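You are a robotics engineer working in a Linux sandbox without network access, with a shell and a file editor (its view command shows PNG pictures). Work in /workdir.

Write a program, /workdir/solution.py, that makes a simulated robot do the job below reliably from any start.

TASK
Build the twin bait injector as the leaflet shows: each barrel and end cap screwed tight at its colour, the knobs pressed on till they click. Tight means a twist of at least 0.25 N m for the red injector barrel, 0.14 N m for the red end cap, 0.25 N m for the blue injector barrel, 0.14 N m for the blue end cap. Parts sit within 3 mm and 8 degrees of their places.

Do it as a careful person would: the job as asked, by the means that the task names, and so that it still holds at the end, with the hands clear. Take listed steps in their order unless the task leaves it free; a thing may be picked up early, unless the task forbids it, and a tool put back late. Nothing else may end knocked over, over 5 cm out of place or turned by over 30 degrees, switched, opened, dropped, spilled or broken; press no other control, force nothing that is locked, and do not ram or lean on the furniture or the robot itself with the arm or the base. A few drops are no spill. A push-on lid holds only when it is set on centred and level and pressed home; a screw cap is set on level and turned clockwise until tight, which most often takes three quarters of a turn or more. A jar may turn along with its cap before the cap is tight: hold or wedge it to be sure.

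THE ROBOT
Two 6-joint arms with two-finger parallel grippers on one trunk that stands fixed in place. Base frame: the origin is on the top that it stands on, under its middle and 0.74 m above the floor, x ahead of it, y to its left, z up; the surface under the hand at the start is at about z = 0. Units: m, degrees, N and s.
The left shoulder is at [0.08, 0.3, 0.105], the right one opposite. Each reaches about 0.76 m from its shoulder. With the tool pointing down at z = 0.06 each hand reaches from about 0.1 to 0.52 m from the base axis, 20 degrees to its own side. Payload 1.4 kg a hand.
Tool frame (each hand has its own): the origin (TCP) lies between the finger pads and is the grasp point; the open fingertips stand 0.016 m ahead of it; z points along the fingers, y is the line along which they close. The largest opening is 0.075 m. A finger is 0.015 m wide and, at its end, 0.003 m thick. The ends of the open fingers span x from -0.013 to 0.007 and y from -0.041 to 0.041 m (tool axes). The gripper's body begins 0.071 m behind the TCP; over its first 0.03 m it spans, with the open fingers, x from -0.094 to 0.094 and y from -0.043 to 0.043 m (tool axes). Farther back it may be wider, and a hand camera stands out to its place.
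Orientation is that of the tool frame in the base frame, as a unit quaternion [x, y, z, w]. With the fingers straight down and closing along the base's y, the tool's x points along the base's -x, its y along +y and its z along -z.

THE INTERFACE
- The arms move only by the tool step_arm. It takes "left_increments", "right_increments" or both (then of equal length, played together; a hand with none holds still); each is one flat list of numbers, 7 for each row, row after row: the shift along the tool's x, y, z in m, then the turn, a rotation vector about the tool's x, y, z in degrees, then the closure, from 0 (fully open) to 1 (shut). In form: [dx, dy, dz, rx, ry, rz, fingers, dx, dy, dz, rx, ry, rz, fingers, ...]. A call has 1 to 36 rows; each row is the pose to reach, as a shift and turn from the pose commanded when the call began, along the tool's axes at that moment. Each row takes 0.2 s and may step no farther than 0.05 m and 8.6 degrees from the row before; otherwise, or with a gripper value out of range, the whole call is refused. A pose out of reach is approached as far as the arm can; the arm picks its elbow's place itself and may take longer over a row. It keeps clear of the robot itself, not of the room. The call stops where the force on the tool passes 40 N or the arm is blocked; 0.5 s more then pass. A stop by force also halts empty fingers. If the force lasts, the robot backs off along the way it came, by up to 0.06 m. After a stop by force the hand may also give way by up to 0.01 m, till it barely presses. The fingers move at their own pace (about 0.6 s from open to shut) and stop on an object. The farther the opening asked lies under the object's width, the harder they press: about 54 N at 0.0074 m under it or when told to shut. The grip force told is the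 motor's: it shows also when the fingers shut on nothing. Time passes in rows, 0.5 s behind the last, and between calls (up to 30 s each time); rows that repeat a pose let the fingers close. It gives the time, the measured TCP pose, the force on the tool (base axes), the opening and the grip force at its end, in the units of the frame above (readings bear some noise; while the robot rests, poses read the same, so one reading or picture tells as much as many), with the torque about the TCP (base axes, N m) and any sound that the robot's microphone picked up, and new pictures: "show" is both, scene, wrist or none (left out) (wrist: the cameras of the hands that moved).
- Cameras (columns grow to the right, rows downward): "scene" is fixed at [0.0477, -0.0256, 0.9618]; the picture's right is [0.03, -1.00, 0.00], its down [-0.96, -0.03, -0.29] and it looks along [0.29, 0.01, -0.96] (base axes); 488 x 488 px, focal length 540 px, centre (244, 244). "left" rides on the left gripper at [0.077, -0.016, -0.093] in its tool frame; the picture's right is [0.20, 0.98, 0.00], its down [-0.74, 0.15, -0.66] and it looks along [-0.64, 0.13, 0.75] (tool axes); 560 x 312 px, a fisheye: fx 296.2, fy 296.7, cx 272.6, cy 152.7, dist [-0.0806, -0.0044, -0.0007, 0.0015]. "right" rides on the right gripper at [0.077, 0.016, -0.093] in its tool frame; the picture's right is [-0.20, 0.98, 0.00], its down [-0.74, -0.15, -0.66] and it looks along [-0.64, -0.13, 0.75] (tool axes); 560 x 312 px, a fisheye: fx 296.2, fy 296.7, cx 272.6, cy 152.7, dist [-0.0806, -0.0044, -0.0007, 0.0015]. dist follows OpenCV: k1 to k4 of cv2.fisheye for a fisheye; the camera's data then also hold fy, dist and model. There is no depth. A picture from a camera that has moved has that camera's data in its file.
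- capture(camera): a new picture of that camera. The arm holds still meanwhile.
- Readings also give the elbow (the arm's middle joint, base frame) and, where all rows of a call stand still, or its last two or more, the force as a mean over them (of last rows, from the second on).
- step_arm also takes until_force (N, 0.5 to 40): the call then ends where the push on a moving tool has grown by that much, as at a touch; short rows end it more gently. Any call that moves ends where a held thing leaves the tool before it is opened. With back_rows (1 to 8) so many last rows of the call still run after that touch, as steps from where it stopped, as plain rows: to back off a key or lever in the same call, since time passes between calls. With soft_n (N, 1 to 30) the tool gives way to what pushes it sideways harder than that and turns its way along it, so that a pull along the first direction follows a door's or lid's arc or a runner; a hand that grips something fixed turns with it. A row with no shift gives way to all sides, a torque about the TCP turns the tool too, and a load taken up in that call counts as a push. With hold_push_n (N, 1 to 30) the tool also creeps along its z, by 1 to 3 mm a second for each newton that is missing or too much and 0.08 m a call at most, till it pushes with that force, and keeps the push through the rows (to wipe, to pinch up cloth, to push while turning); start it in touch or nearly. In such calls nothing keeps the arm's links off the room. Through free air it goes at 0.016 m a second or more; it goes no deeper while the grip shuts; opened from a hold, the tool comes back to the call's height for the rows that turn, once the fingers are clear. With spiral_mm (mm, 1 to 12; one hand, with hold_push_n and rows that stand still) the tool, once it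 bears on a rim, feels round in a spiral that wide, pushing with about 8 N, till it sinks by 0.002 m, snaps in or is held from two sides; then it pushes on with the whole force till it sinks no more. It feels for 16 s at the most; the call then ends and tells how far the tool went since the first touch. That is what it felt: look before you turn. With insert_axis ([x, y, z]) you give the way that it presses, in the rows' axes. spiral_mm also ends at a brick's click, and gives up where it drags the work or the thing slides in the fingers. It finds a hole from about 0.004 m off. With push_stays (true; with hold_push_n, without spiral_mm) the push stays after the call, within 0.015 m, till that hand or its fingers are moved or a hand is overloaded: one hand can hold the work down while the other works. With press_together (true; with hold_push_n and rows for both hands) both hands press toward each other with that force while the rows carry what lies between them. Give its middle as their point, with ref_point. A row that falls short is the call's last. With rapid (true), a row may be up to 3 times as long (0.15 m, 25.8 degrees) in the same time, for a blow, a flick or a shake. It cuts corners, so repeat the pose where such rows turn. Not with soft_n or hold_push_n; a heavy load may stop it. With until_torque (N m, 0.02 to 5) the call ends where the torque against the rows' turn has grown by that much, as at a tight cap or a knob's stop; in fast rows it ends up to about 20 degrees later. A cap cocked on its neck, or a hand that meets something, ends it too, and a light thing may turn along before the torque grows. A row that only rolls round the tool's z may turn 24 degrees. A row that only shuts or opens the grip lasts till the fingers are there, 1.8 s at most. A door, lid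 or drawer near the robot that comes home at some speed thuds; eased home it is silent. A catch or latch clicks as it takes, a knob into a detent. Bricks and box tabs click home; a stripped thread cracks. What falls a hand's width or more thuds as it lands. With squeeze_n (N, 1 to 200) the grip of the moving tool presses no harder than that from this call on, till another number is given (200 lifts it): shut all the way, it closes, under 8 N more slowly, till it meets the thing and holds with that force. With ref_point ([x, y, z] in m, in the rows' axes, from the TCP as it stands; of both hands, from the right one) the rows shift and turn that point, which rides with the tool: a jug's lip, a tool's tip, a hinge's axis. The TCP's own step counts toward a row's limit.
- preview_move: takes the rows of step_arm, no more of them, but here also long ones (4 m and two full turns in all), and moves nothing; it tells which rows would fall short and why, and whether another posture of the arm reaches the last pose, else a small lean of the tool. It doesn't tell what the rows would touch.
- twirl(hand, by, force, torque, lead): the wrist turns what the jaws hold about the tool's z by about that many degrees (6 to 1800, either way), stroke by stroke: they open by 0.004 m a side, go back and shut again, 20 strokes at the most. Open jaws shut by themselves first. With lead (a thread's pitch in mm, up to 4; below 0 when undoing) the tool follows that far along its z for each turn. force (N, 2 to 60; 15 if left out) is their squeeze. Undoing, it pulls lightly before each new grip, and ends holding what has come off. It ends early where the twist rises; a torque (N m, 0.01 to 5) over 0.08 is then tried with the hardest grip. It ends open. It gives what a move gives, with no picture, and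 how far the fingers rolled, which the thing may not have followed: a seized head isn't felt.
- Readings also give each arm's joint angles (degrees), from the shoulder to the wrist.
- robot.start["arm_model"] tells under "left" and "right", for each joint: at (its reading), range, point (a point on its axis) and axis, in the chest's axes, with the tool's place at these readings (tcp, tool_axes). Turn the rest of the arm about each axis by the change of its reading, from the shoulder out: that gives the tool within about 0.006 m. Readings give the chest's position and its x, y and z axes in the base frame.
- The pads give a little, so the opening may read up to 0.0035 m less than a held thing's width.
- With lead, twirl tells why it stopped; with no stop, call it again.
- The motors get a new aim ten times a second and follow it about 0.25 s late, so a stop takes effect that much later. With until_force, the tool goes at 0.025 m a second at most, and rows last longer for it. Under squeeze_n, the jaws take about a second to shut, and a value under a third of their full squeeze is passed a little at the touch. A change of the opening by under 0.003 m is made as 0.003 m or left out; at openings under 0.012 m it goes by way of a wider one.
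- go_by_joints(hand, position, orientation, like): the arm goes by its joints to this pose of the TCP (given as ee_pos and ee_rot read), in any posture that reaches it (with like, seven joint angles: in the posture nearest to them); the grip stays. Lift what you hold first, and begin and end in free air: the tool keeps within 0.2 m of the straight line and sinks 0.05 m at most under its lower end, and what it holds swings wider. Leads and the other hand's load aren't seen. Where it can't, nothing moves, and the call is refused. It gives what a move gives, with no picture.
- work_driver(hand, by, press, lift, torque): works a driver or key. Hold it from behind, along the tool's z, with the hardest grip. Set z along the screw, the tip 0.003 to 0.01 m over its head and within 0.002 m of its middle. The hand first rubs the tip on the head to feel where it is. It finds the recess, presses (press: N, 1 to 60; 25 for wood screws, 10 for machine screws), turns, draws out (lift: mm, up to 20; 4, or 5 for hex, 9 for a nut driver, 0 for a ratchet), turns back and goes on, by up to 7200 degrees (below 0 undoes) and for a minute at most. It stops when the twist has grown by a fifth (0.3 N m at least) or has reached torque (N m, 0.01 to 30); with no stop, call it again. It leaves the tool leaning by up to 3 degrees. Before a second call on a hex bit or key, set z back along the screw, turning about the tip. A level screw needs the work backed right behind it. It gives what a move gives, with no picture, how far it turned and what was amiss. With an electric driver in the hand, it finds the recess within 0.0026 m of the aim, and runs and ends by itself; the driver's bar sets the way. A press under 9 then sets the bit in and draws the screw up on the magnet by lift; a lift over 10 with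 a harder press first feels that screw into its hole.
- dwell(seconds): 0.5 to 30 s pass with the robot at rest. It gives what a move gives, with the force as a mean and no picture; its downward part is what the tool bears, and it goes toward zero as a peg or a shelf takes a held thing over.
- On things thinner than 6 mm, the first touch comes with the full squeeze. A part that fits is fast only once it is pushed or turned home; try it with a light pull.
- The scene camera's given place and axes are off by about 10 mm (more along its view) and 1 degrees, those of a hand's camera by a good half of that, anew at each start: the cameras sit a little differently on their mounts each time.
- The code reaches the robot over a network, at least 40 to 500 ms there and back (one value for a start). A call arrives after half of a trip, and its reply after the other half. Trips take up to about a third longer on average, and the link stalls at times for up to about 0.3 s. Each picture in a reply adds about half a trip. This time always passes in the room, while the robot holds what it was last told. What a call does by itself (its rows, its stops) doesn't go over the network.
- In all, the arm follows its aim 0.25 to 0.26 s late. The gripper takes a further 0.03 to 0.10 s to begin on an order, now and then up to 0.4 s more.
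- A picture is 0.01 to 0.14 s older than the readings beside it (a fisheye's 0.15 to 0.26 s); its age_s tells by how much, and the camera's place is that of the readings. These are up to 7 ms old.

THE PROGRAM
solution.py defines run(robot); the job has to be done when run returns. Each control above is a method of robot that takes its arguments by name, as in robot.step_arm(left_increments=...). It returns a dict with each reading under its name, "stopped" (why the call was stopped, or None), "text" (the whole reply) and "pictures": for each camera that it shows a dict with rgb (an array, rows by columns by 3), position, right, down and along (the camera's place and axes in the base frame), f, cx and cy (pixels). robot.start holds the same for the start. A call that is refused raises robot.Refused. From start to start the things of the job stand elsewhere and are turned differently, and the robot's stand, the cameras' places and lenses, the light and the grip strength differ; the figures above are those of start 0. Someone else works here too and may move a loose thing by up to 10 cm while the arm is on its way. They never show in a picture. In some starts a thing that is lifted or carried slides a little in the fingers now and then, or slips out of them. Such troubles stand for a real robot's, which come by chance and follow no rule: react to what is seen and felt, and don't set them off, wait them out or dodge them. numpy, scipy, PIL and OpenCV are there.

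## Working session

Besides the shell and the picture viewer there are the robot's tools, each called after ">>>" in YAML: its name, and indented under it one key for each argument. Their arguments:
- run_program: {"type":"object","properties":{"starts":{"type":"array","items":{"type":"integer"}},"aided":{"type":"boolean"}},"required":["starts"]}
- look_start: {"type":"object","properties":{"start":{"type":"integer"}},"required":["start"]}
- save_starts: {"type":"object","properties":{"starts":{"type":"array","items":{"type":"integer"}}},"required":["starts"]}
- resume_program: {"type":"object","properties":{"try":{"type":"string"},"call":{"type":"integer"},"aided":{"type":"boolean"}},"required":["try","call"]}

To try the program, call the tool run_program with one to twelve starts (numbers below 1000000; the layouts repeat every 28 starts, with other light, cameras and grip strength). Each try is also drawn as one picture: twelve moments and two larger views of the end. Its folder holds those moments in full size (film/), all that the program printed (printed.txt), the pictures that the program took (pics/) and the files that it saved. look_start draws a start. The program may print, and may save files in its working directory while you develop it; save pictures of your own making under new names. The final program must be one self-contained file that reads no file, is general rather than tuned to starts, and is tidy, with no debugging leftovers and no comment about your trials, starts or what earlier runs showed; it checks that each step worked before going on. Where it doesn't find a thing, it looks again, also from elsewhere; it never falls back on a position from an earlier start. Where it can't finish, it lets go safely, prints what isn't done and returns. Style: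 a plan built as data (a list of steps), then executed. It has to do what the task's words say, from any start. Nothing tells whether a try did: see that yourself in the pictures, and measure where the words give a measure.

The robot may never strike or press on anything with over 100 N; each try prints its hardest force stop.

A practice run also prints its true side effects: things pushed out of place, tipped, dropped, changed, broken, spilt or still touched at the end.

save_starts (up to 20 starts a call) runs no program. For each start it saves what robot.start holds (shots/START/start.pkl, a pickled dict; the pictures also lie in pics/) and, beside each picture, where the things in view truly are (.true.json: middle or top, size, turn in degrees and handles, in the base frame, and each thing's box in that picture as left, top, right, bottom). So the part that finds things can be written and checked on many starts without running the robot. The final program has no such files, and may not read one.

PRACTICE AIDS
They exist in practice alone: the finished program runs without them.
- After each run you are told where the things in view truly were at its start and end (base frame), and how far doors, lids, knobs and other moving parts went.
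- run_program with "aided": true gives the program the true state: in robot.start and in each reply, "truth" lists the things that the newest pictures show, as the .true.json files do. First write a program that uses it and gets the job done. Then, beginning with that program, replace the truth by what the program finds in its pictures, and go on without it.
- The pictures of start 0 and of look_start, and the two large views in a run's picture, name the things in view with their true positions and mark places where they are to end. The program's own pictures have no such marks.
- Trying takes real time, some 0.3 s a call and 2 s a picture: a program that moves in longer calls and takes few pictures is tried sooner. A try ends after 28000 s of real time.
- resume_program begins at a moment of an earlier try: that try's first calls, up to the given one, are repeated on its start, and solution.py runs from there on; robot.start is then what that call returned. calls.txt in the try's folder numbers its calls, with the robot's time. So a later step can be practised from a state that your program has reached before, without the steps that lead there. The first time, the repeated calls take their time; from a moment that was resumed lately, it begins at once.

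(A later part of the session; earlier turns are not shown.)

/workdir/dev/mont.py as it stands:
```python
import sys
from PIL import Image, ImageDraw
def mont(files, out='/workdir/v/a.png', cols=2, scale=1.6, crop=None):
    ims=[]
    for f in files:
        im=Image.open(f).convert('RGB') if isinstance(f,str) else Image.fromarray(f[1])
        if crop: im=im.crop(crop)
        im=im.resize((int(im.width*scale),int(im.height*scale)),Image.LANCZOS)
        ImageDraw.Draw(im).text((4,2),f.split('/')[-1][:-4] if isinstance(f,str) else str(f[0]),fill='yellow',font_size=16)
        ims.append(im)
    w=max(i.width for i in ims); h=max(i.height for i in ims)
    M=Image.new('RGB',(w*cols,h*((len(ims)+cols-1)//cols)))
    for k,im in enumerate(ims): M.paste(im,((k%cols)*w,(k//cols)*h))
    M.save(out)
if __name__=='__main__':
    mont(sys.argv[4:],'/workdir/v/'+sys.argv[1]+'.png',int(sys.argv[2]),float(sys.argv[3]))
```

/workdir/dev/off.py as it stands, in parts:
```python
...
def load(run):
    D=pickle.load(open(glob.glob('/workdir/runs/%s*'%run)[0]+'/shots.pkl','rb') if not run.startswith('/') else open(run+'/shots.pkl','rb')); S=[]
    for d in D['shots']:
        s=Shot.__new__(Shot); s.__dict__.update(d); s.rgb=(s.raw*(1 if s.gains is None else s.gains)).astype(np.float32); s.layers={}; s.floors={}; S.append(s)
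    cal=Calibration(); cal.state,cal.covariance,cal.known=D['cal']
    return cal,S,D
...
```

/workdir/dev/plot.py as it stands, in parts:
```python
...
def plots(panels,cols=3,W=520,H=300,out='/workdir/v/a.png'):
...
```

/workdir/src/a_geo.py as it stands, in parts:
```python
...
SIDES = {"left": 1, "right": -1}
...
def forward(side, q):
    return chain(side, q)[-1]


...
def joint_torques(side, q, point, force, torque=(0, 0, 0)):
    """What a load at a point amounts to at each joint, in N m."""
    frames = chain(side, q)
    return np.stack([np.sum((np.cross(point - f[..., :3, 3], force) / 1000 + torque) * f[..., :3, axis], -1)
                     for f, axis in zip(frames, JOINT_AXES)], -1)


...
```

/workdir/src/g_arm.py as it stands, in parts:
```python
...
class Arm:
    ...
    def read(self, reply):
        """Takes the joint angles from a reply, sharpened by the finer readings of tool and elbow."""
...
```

View /workdir/v/a.png

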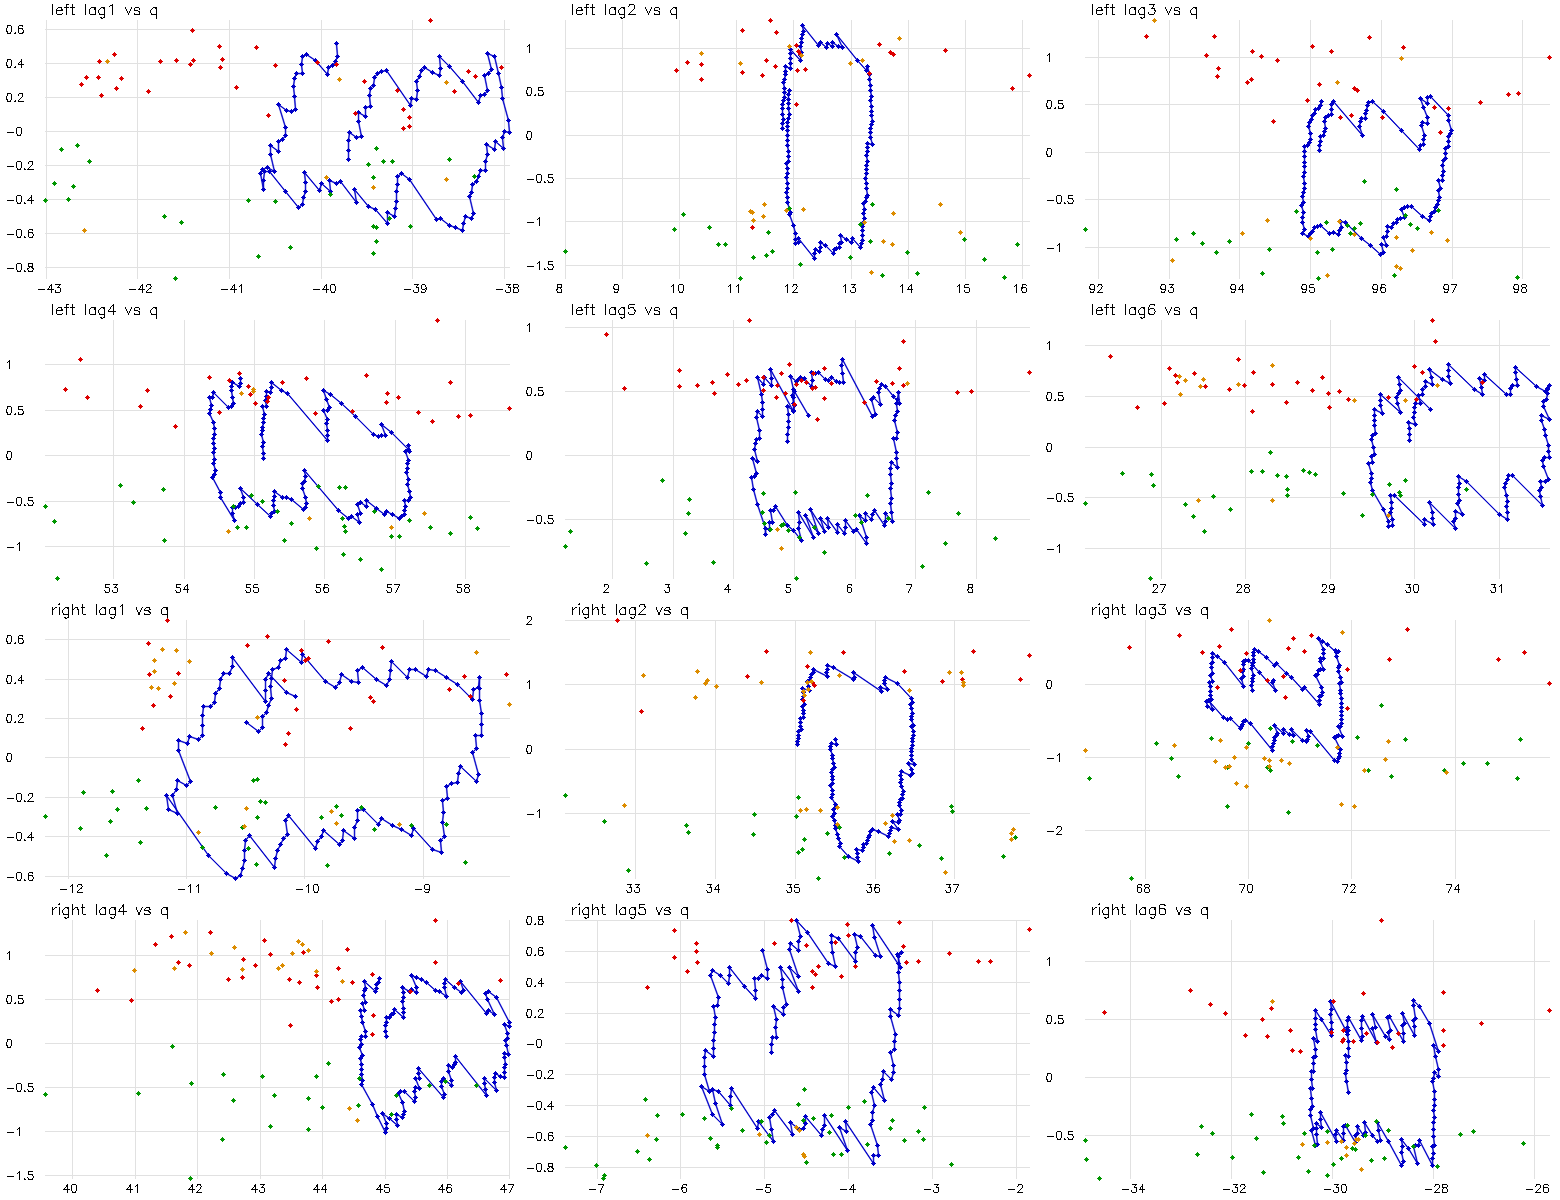

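```bash
cd /workdir && cat > /tmp/a.py <<'E'
exec(open('/workdir/dev/off.py').read())
from plot import plots
M=pickle.load(open('/workdir/runs/016_start0/moves.pkl','rb')); P=[]
for n in SIDES:
  L=[m for m in M if m['name']==n and m['tag'] in('stairs','after')]; sd=SIDES[n]
  tau=np.array([joint_torques(sd,m['q'],forward(sd,m['q'])[:3,3],m['F'][:3],m['F'][3:]) for m in L]); E=np.array([m['aims'][-1]-m['q'] for m in L]); st=np.array([m['tag']=='stairs' for m in L])
  for j in range(6):
    k,c=np.polyfit(E[:,j],-tau[:,j],1); print(n,j,'kp %.1f c %.2f res %.3f'%(np.degrees(k),c,(-tau[:,j]-k*E[:,j]-c).std()/k))
    P.append((n+' torque%d vs lag'%(j+1),[(E[st,j],-tau[st,j],1),(E[~st,j],-tau[~st,j])]))
plots(P)
E
python3 /tmp/a.py
```

```text
left 0 kp 28.9 c 0.02 res 0.362
left 1 kp 15.1 c -0.04 res 1.284
left 2 kp 35.3 c 0.05 res 0.718
left 3 kp 9.4 c 0.01 res 2.139
left 4 kp 9.8 c -0.00 res 0.554
left 5 kp 1.3 c -0.00 res 2.043
right 0 kp 30.0 c -0.01 res 0.453
right 1 kp 16.3 c 0.01 res 1.787
right 2 kp 51.7 c 0.18 res 0.697
right 3 kp 11.9 c 0.02 res 2.723
right 4 kp 5.9 c 0.00 res 0.879
right 5 kp 3.6 c 0.00 res 0.918
```

View /workdir/v/a.png

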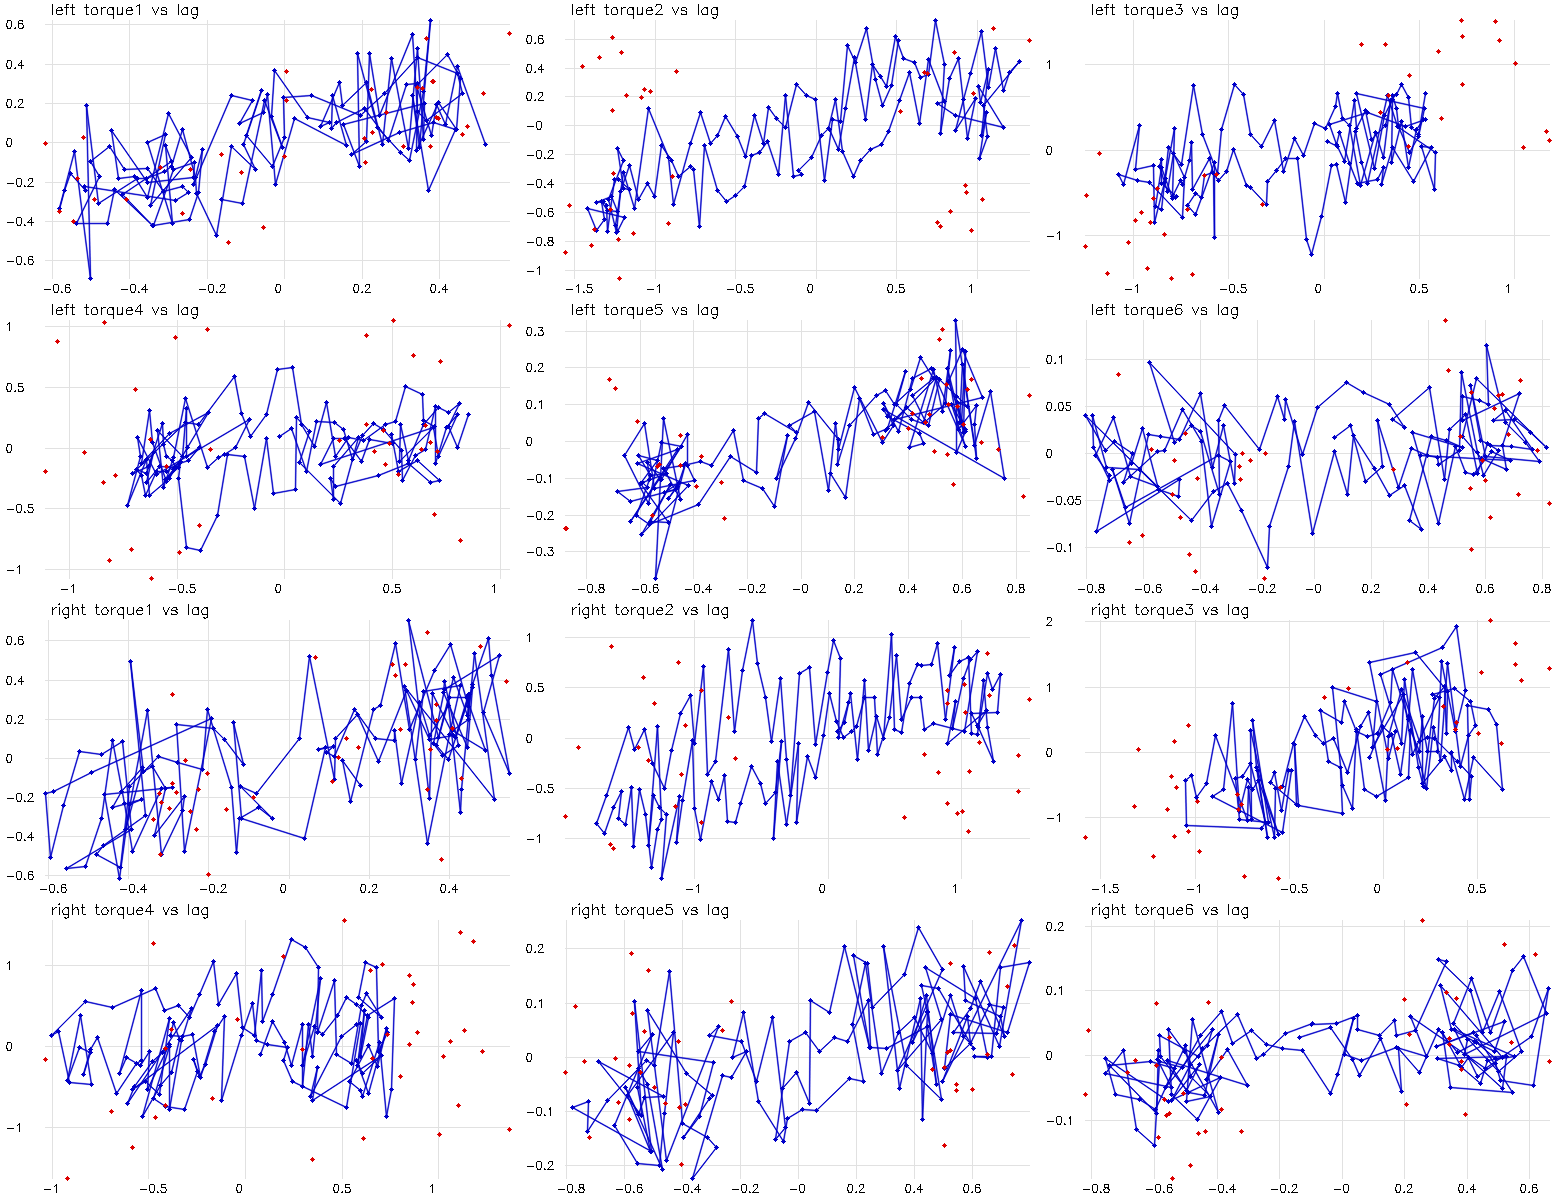

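```bash
cd /workdir && cat > /tmp/a.py <<'E'
exec(open('/workdir/dev/off.py').read())
from plot import plots
M=pickle.load(open('/workdir/runs/016_start0/moves.pkl','rb')); P=[]
for n in SIDES:
  L=[m for m in M if m['name']==n and m['tag']=='stairs']; Q=np.array([m['q'] for m in L]); P.append((n,[(np.arange(len(Q)),Q[:,j]-Q[0,j]+j*.5,1) for j in range(6)]))
  L=[m for m in M if m['name']==n and m['tag']=='random']
  for j in (2,3):
    P.append((n+' lag%d vs time (moved up/down)'%(j+1),[tuple(zip(*[(k,m['aims'][-1][j]-m['q'][j]) for k,m in enumerate(L) if sg*(m['q'][j]-m['q0'][j])>.12])) for sg in (1,-1)]))
  # regress lag on the motion of other joints
  for j in range(6):
    mv=[m for m in L if abs(m['q'][j]-m['q0'][j])>.15]; y=np.array([m['aims'][-1][j]-m['q'][j] for m in mv]); X=np.array([np.r_[np.sign(m['aims'][-1]-m['q0']),1,len(m['aims'])>3] for m in mv]); X[:,-1]*=X[:,j]
    c=np.linalg.lstsq(X,y,rcond=None)[0]; c0=np.linalg.lstsq(X[:,[j,6]],y,rcond=None)[0]; print(n,j,len(y),c,'%.2f -> %.2f'%((y-X[:,[j,6]]@c0).std(),(y-X@c).std()))
plots(P,H=420)
E
python3 /tmp/a.py; cat runs/011_start5/out.txt | head -40
```

```text
left 0 60 [ 0.4  -0.01  0.01  0.01  0.02  0.02 -0.05 -0.07] 0.18 -> 0.17
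left 1 43 [ 0.02  1.05 -0.01 -0.06 -0.05 -0.06 -0.23  0.  ] 0.20 -> 0.19
left 2 51 [ 0.03 -0.03  0.83 -0.01  0.03  0.04 -0.09 -0.  ] 0.28 -> 0.28
left 3 61 [ 0.01  0.    0.03  0.83  0.03 -0.   -0.04 -0.22] 0.25 -> 0.23
left 4 67 [ 0.01  0.01  0.01 -0.01  0.66 -0.01  0.03 -0.14] 0.16 -> 0.15
left 5 56 [ 0.03  0.03  0.03  0.04  0.    0.61  0.1  -0.09] 0.22 -> 0.21
right 0 54 [ 0.41 -0.    0.    0.01 -0.01 -0.02  0.04 -0.1 ] 0.15 -> 0.14
right 1 32 [-0.15  1.23  0.03  0.02  0.02 -0.09 -0.09  0.1 ] 0.36 -> 0.33
right 2 44 [-0.03 -0.08  0.75 -0.07 -0.1  -0.1  -0.41 -0.08] 0.38 -> 0.35
right 3 53 [ 0.03  0.03  0.08  0.84  0.09 -0.01  0.14 -0.21] 0.30 -> 0.27
right 4 64 [-0.01 -0.02  0.02  0.    0.63  0.01  0.01 -0.06] 0.13 -> 0.13
right 5 59 [-0.02 -0.01 -0.01 -0.02 -0.02  0.65 -0.09 -0.18] 0.19 -> 0.17
(0.7, 3, 1) [-0.07 -0.07  0.24 -0.07 -0.   -0.08] [0.07 0.15 0.21 0.15 0.11 0.2 ] [0.47 0.43 0.39]
(0.7, 3, 6) [-0.03 -0.17  0.32 -0.16 -0.01 -0.07] [0.11 0.12 0.33 0.24 0.1  0.2 ] [0.42 0.6  0.96]
(1.5, 4, 6) [-0.02 -0.1   0.36 -0.15 -0.11 -0.1 ] [0.13 0.13 0.32 0.27 0.13 0.13] [0.7  0.52 0.84]
(0.7, 10, 3) [-0.05 -0.04  0.3  -0.15  0.05 -0.02] [0.07 0.1  0.22 0.2  0.08 0.11] [0.31 0.56 0.72]
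step 1.0 [-0.02 -0.45 -0.4  -0.42 -0.16 -0.19]
   1.1 [-0.02 -0.01 -0.12  0.14 -0.18  0.06]
   2.8 [-0.01 -0.02 -0.1   0.12 -0.14  0.05]
   5.4 [ 0.02 -0.01 -0.06  0.11 -0.18  0.08]
   10.1 [ 0.09  0.04  0.05  0.1  -0.18  0.06]
step -1.0 [ 0.21  0.72 -0.16  0.24  0.09  0.27]
   1.1 [ 0.1   0.36 -0.21 -0.02 -0.28  0.05]
   2.8 [ 0.1   0.34 -0.24 -0.04 -0.28  0.05]
   5.4 [ 0.08  0.34 -0.26 -0.03 -0.29  0.06]
   10.1 [ 0.02  0.23 -0.45 -0.14 -0.28  0.03]
step 0.4 [-0.06 -0.28 -0.38 -0.39 -0.08 -0.3 ]
   1.1 [ 0.04 -0.24 -0.33 -0.34 -0.1  -0.29]
   2.8 [ 0.06 -0.21 -0.31 -0.24 -0.12 -0.18]
   5.4 [ 0.06 -0.13 -0.23 -0.18 -0.05 -0.18]
   10.1 [ 0.07 -0.09 -0.16 -0.16 -0.03 -0.13]
step 0.4 [ 0.1  -0.42 -0.46 -0.44 -0.4  -0.37]
   1.2 [ 0.05  0.17 -0.17  0.05  0.02  0.04]
   2.9 [ 0.04  0.27 -0.08  0.09  0.03  0.04]
   5.5 [ 0.06  0.27 -0.05  0.09  0.02  0.09]
   10.2 [0.07 0.29 0.03 0.11 0.05 0.13]
step -2 [-0.31  0.66 -0.56  0.24  0.5   0.82]
   1.2 [-0.46  0.21 -0.67 -0.45  0.07  0.44]
   2.8 [-0.46  0.21 -0.68 -0.44  0.07  0.44]
   5.5 [-0.48  0.19 -0.71 -0.44  0.06  0.45]
   10.1 [-0.49  0.17 -0.75 -0.46  0.    0.41]
servo 0.5 [1.55 1.01 0.72 0.67 1.1  1.15 1.18] [-0.07 -0.08  0.27 -0.05 -0.02 -0.14]
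servo 0.5 [2.02 1.31 0.37 0.98 0.39 1.06 1.42] [-0.05  0.02 -0.07 -0.1   0.16 -0.01]
servo 0.5 [0.57 1.82 1.73 1.45 1.17 0.44 1.06] [ 0.    0.05 -0.06  0.    0.01 -0.01]
servo 0.5 [1.89 0.71 0.52 0.4  0.59 0.26 0.56] [ 0.07  0.04  0.07  0.   -0.02  0.02]
servo 0.9 [0.86 0.94 0.83 0.69 0.63 0.99 0.77] [ 0.    0.24  0.01  0.21 -0.07 -0.06]
servo 0.9 [0.44 0.22 0.19 0.22 0.63 0.69 0.61] [-0.02  0.06  0.02  0.12 -0.14 -0.04]
servo 0.9 [1.56 1.49 1.27 1.28 0.63 0.72 0.56] [ 0.03  0.03  0.03  0.08 -0.03 -0.18]
servo 0.9 [1.41 0.61 0.52 0.4  0.58 0.54 0.88] [0.06 0.08 0.13 0.03 0.16 0.01]
```

View /workdir/v/a.png

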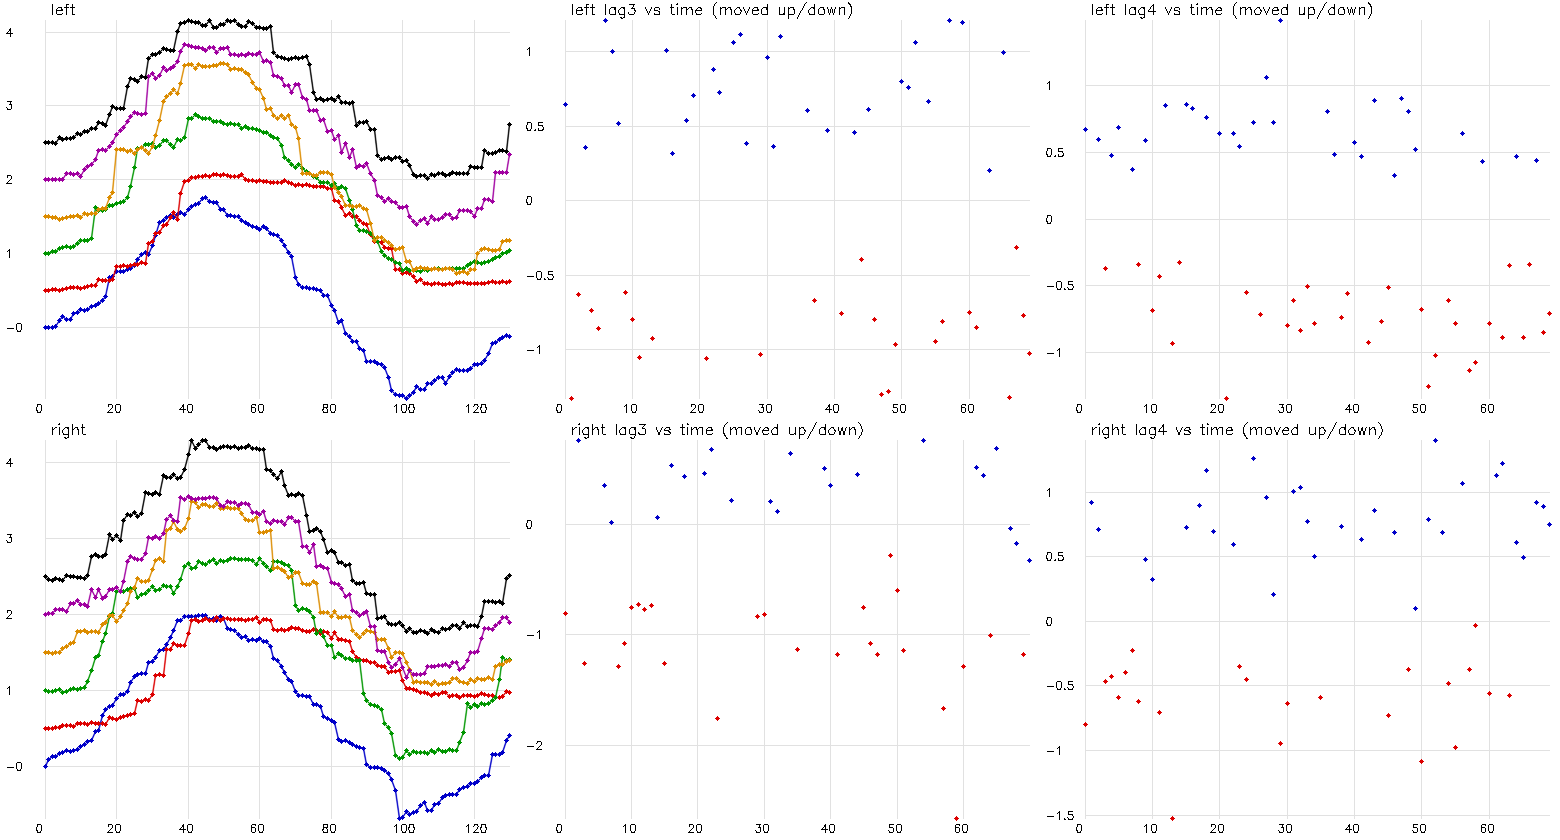

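```bash
cd /workdir && ls -la . src dev runs | head -120 && wc -l src/*.py && cat dev/build.sh
```

```text
.:
total 140
drwxr-xr-x  9 agent agent   4096 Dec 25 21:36 .
drwxr-xr-x 22 root  root    4096 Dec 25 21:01 ..
drwxr-xr-x  2 agent agent   4096 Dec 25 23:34 dev
drwxr-xr-x  2 agent agent   4096 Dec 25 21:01 pics
drwxr-xr-x 28 agent agent   4096 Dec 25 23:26 runs
drwxr-xr-x 29 agent agent   4096 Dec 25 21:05 shots
-rw-r--r--  1 agent agent 100825 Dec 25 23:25 solution.py
drwxr-xr-x  2 agent agent   4096 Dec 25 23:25 src
drwxr-xr-x  3 agent agent   4096 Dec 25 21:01 start0
drwxr-xr-x  2 agent agent   4096 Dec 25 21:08 v

dev:
total 176
drwxr-xr-x 2 agent agent 4096 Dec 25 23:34 .
drwxr-xr-x 9 agent agent 4096 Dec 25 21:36 ..
-rw-r--r-- 1 agent agent 4810 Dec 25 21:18 blockfit.py
-rw-r--r-- 1 agent agent 2137 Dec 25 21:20 blockfit2.py
-rwxr-xr-x 1 agent agent  223 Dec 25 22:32 build.sh
-rw-r--r-- 1 agent agent 2032 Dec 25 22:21 cal1.py
-rw-r--r-- 1 agent agent 1650 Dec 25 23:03 cover.py
-rw-r--r-- 1 agent agent  717 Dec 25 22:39 crops.py
-rw-r--r-- 1 agent agent 2518 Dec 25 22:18 dims.py
-rw-r--r-- 1 agent agent  363 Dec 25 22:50 dims2.py
-rw-r--r-- 1 agent agent 1831 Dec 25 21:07 e1.py
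-rw-r--r-- 1 agent agent  882 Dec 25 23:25 e10.py
-rw-r--r-- 1 agent agent 1234 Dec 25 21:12 e2.py
-rw-r--r-- 1 agent agent  921 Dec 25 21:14 e3.py
-rw-r--r-- 1 agent agent  941 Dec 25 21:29 e4.py
-rw-r--r-- 1 agent agent 2730 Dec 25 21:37 e5.py
-rw-r--r-- 1 agent agent 3639 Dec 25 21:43 e6.py
-rw-r--r-- 1 agent agent 3210 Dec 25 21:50 e7.py
-rw-r--r-- 1 agent agent 1587 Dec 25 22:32 e8.py
-rw-r--r-- 1 agent agent  567 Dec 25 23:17 e9.py
-rw-r--r-- 1 agent agent 1579 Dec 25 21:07 exp_base.py
-rw-r--r-- 1 agent agent 4780 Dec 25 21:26 fingerfit.py
-rw-r--r-- 1 agent agent 5412 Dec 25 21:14 kin0.py
-rw-r--r-- 1 agent agent 2904 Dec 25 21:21 kinfit.py
-rw-r--r-- 1 agent agent 2084 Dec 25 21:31 layouts.py
-rw-r--r-- 1 agent agent  880 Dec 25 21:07 logwrap.py
-rw-r--r-- 1 agent agent  216 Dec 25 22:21 mk.py
-rw-r--r-- 1 agent agent  818 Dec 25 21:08 mont.py
-rw-r--r-- 1 agent agent 1239 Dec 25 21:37 noise.py
-rw-r--r-- 1 agent agent 2546 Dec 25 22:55 off.py
-rw-r--r-- 1 agent agent 1316 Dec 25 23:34 plot.py
-rw-r--r-- 1 agent agent 1740 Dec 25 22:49 prof.py
-rw-r--r-- 1 agent agent 3346 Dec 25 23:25 rec.py
-rw-r--r-- 1 agent agent 1062 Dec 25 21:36 stiff.py
-rw-r--r-- 1 agent agent 1177 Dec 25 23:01 tclose.py
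-rw-r--r-- 1 agent agent 2359 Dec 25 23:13 tplan.py
-rw-r--r-- 1 agent agent  947 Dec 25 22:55 tsurvey.py
-rw-r--r-- 1 agent agent  429 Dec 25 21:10 util.py
-rw-r--r-- 1 agent agent 3138 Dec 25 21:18 vis0.py
-rw-r--r-- 1 agent agent  449 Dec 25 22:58 vk.py
-rw-r--r-- 1 agent agent 1249 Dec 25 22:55 vpart.py

runs:
total 112
drwxr-xr-x 28 agent agent 4096 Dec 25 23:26 .
drwxr-xr-x  9 agent agent 4096 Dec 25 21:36 ..
drwxr-xr-x  3 agent agent 4096 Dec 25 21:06 003_start24
drwxr-xr-x  4 agent agent 4096 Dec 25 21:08 004_start0
drwxr-xr-x  4 agent agent 4096 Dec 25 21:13 005_start24
drwxr-xr-x  4 agent agent 4096 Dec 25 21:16 006_start11
drwxr-xr-x  4 agent agent 4096 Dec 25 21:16 006_start16
drwxr-xr-x  4 agent agent 4096 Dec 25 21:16 006_start24
drwxr-xr-x  4 agent agent 4096 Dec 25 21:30 007_start0
drwxr-xr-x  4 agent agent 4096 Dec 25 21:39 008_start24
drwxr-xr-x  4 agent agent 4096 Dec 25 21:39 008_start5
drwxr-xr-x  4 agent agent 4096 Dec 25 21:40 009_start5
drwxr-xr-x  4 agent agent 4096 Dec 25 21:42 010_start5
drwxr-xr-x  4 agent agent 4096 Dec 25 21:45 011_start5
drwxr-xr-x  4 agent agent 4096 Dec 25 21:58 012_start12
drwxr-xr-x  4 agent agent 4096 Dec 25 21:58 012_start2
drwxr-xr-x  4 agent agent 4096 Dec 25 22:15 012_start5
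drwxr-xr-x  4 agent agent 4096 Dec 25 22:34 013_start0
drwxr-xr-x  4 agent agent 4096 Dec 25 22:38 013_start13
drwxr-xr-x  4 agent agent 4096 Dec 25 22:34 013_start24
drwxr-xr-x  4 agent agent 4096 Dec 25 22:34 013_start3
drwxr-xr-x  4 agent agent 4096 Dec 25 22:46 014_start0
drwxr-xr-x  4 agent agent 4096 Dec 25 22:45 014_start24
drwxr-xr-x  4 agent agent 4096 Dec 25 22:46 014_start3
drwxr-xr-x  4 agent agent 4096 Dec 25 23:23 015_start0
drwxr-xr-x  4 agent agent 4096 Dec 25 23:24 015_start13
drwxr-xr-x  4 agent agent 4096 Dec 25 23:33 016_start0
drwxr-xr-x  4 agent agent 4096 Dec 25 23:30 016_start13

src:
total 128
drwxr-xr-x 2 agent agent  4096 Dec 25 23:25 .
drwxr-xr-x 9 agent agent  4096 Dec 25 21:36 ..
-rw-r--r-- 1 agent agent  5358 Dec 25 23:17 a_geo.py
-rw-r--r-- 1 agent agent  9521 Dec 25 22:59 b_shapes.py
-rw-r--r-- 1 agent agent 10946 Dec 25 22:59 c_vision.py
-rw-r--r-- 1 agent agent  8359 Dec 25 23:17 d_calib.py
-rw-r--r-- 1 agent agent  5841 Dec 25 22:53 e_find.py
-rw-r--r-- 1 agent agent  2612 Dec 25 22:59 f_room.py
-rw-r--r-- 1 agent agent 10592 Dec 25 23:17 g_arm.py
-rw-r--r-- 1 agent agent  9610 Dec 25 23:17 h_parts.py
-rw-r--r-- 1 agent agent 12404 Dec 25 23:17 i_bench.py
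-rw-r--r-- 1 agent agent 10623 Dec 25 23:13 j_grips.py
-rw-r--r-- 1 agent agent 10731 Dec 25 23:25 k_skills.py
  175 src/a_geo.py
  183 src/b_shapes.py
  210 src/c_vision.py
  155 src/d_calib.py
  112 src/e_find.py
   57 src/f_room.py
  191 src/g_arm.py
  185 src/h_parts.py
  249 src/i_bench.py
  190 src/j_grips.py
  203 src/k_skills.py
 1910 total
#!/bin/bash
# build.sh [dev files...]: src modules + the given dev files -> solution.py
cd /workdir; cat src/[a-y]_*.py "$@" > solution.py; python3 -c "import ast;ast.parse(open('solution.py').read())" && wc -l solution.py
```

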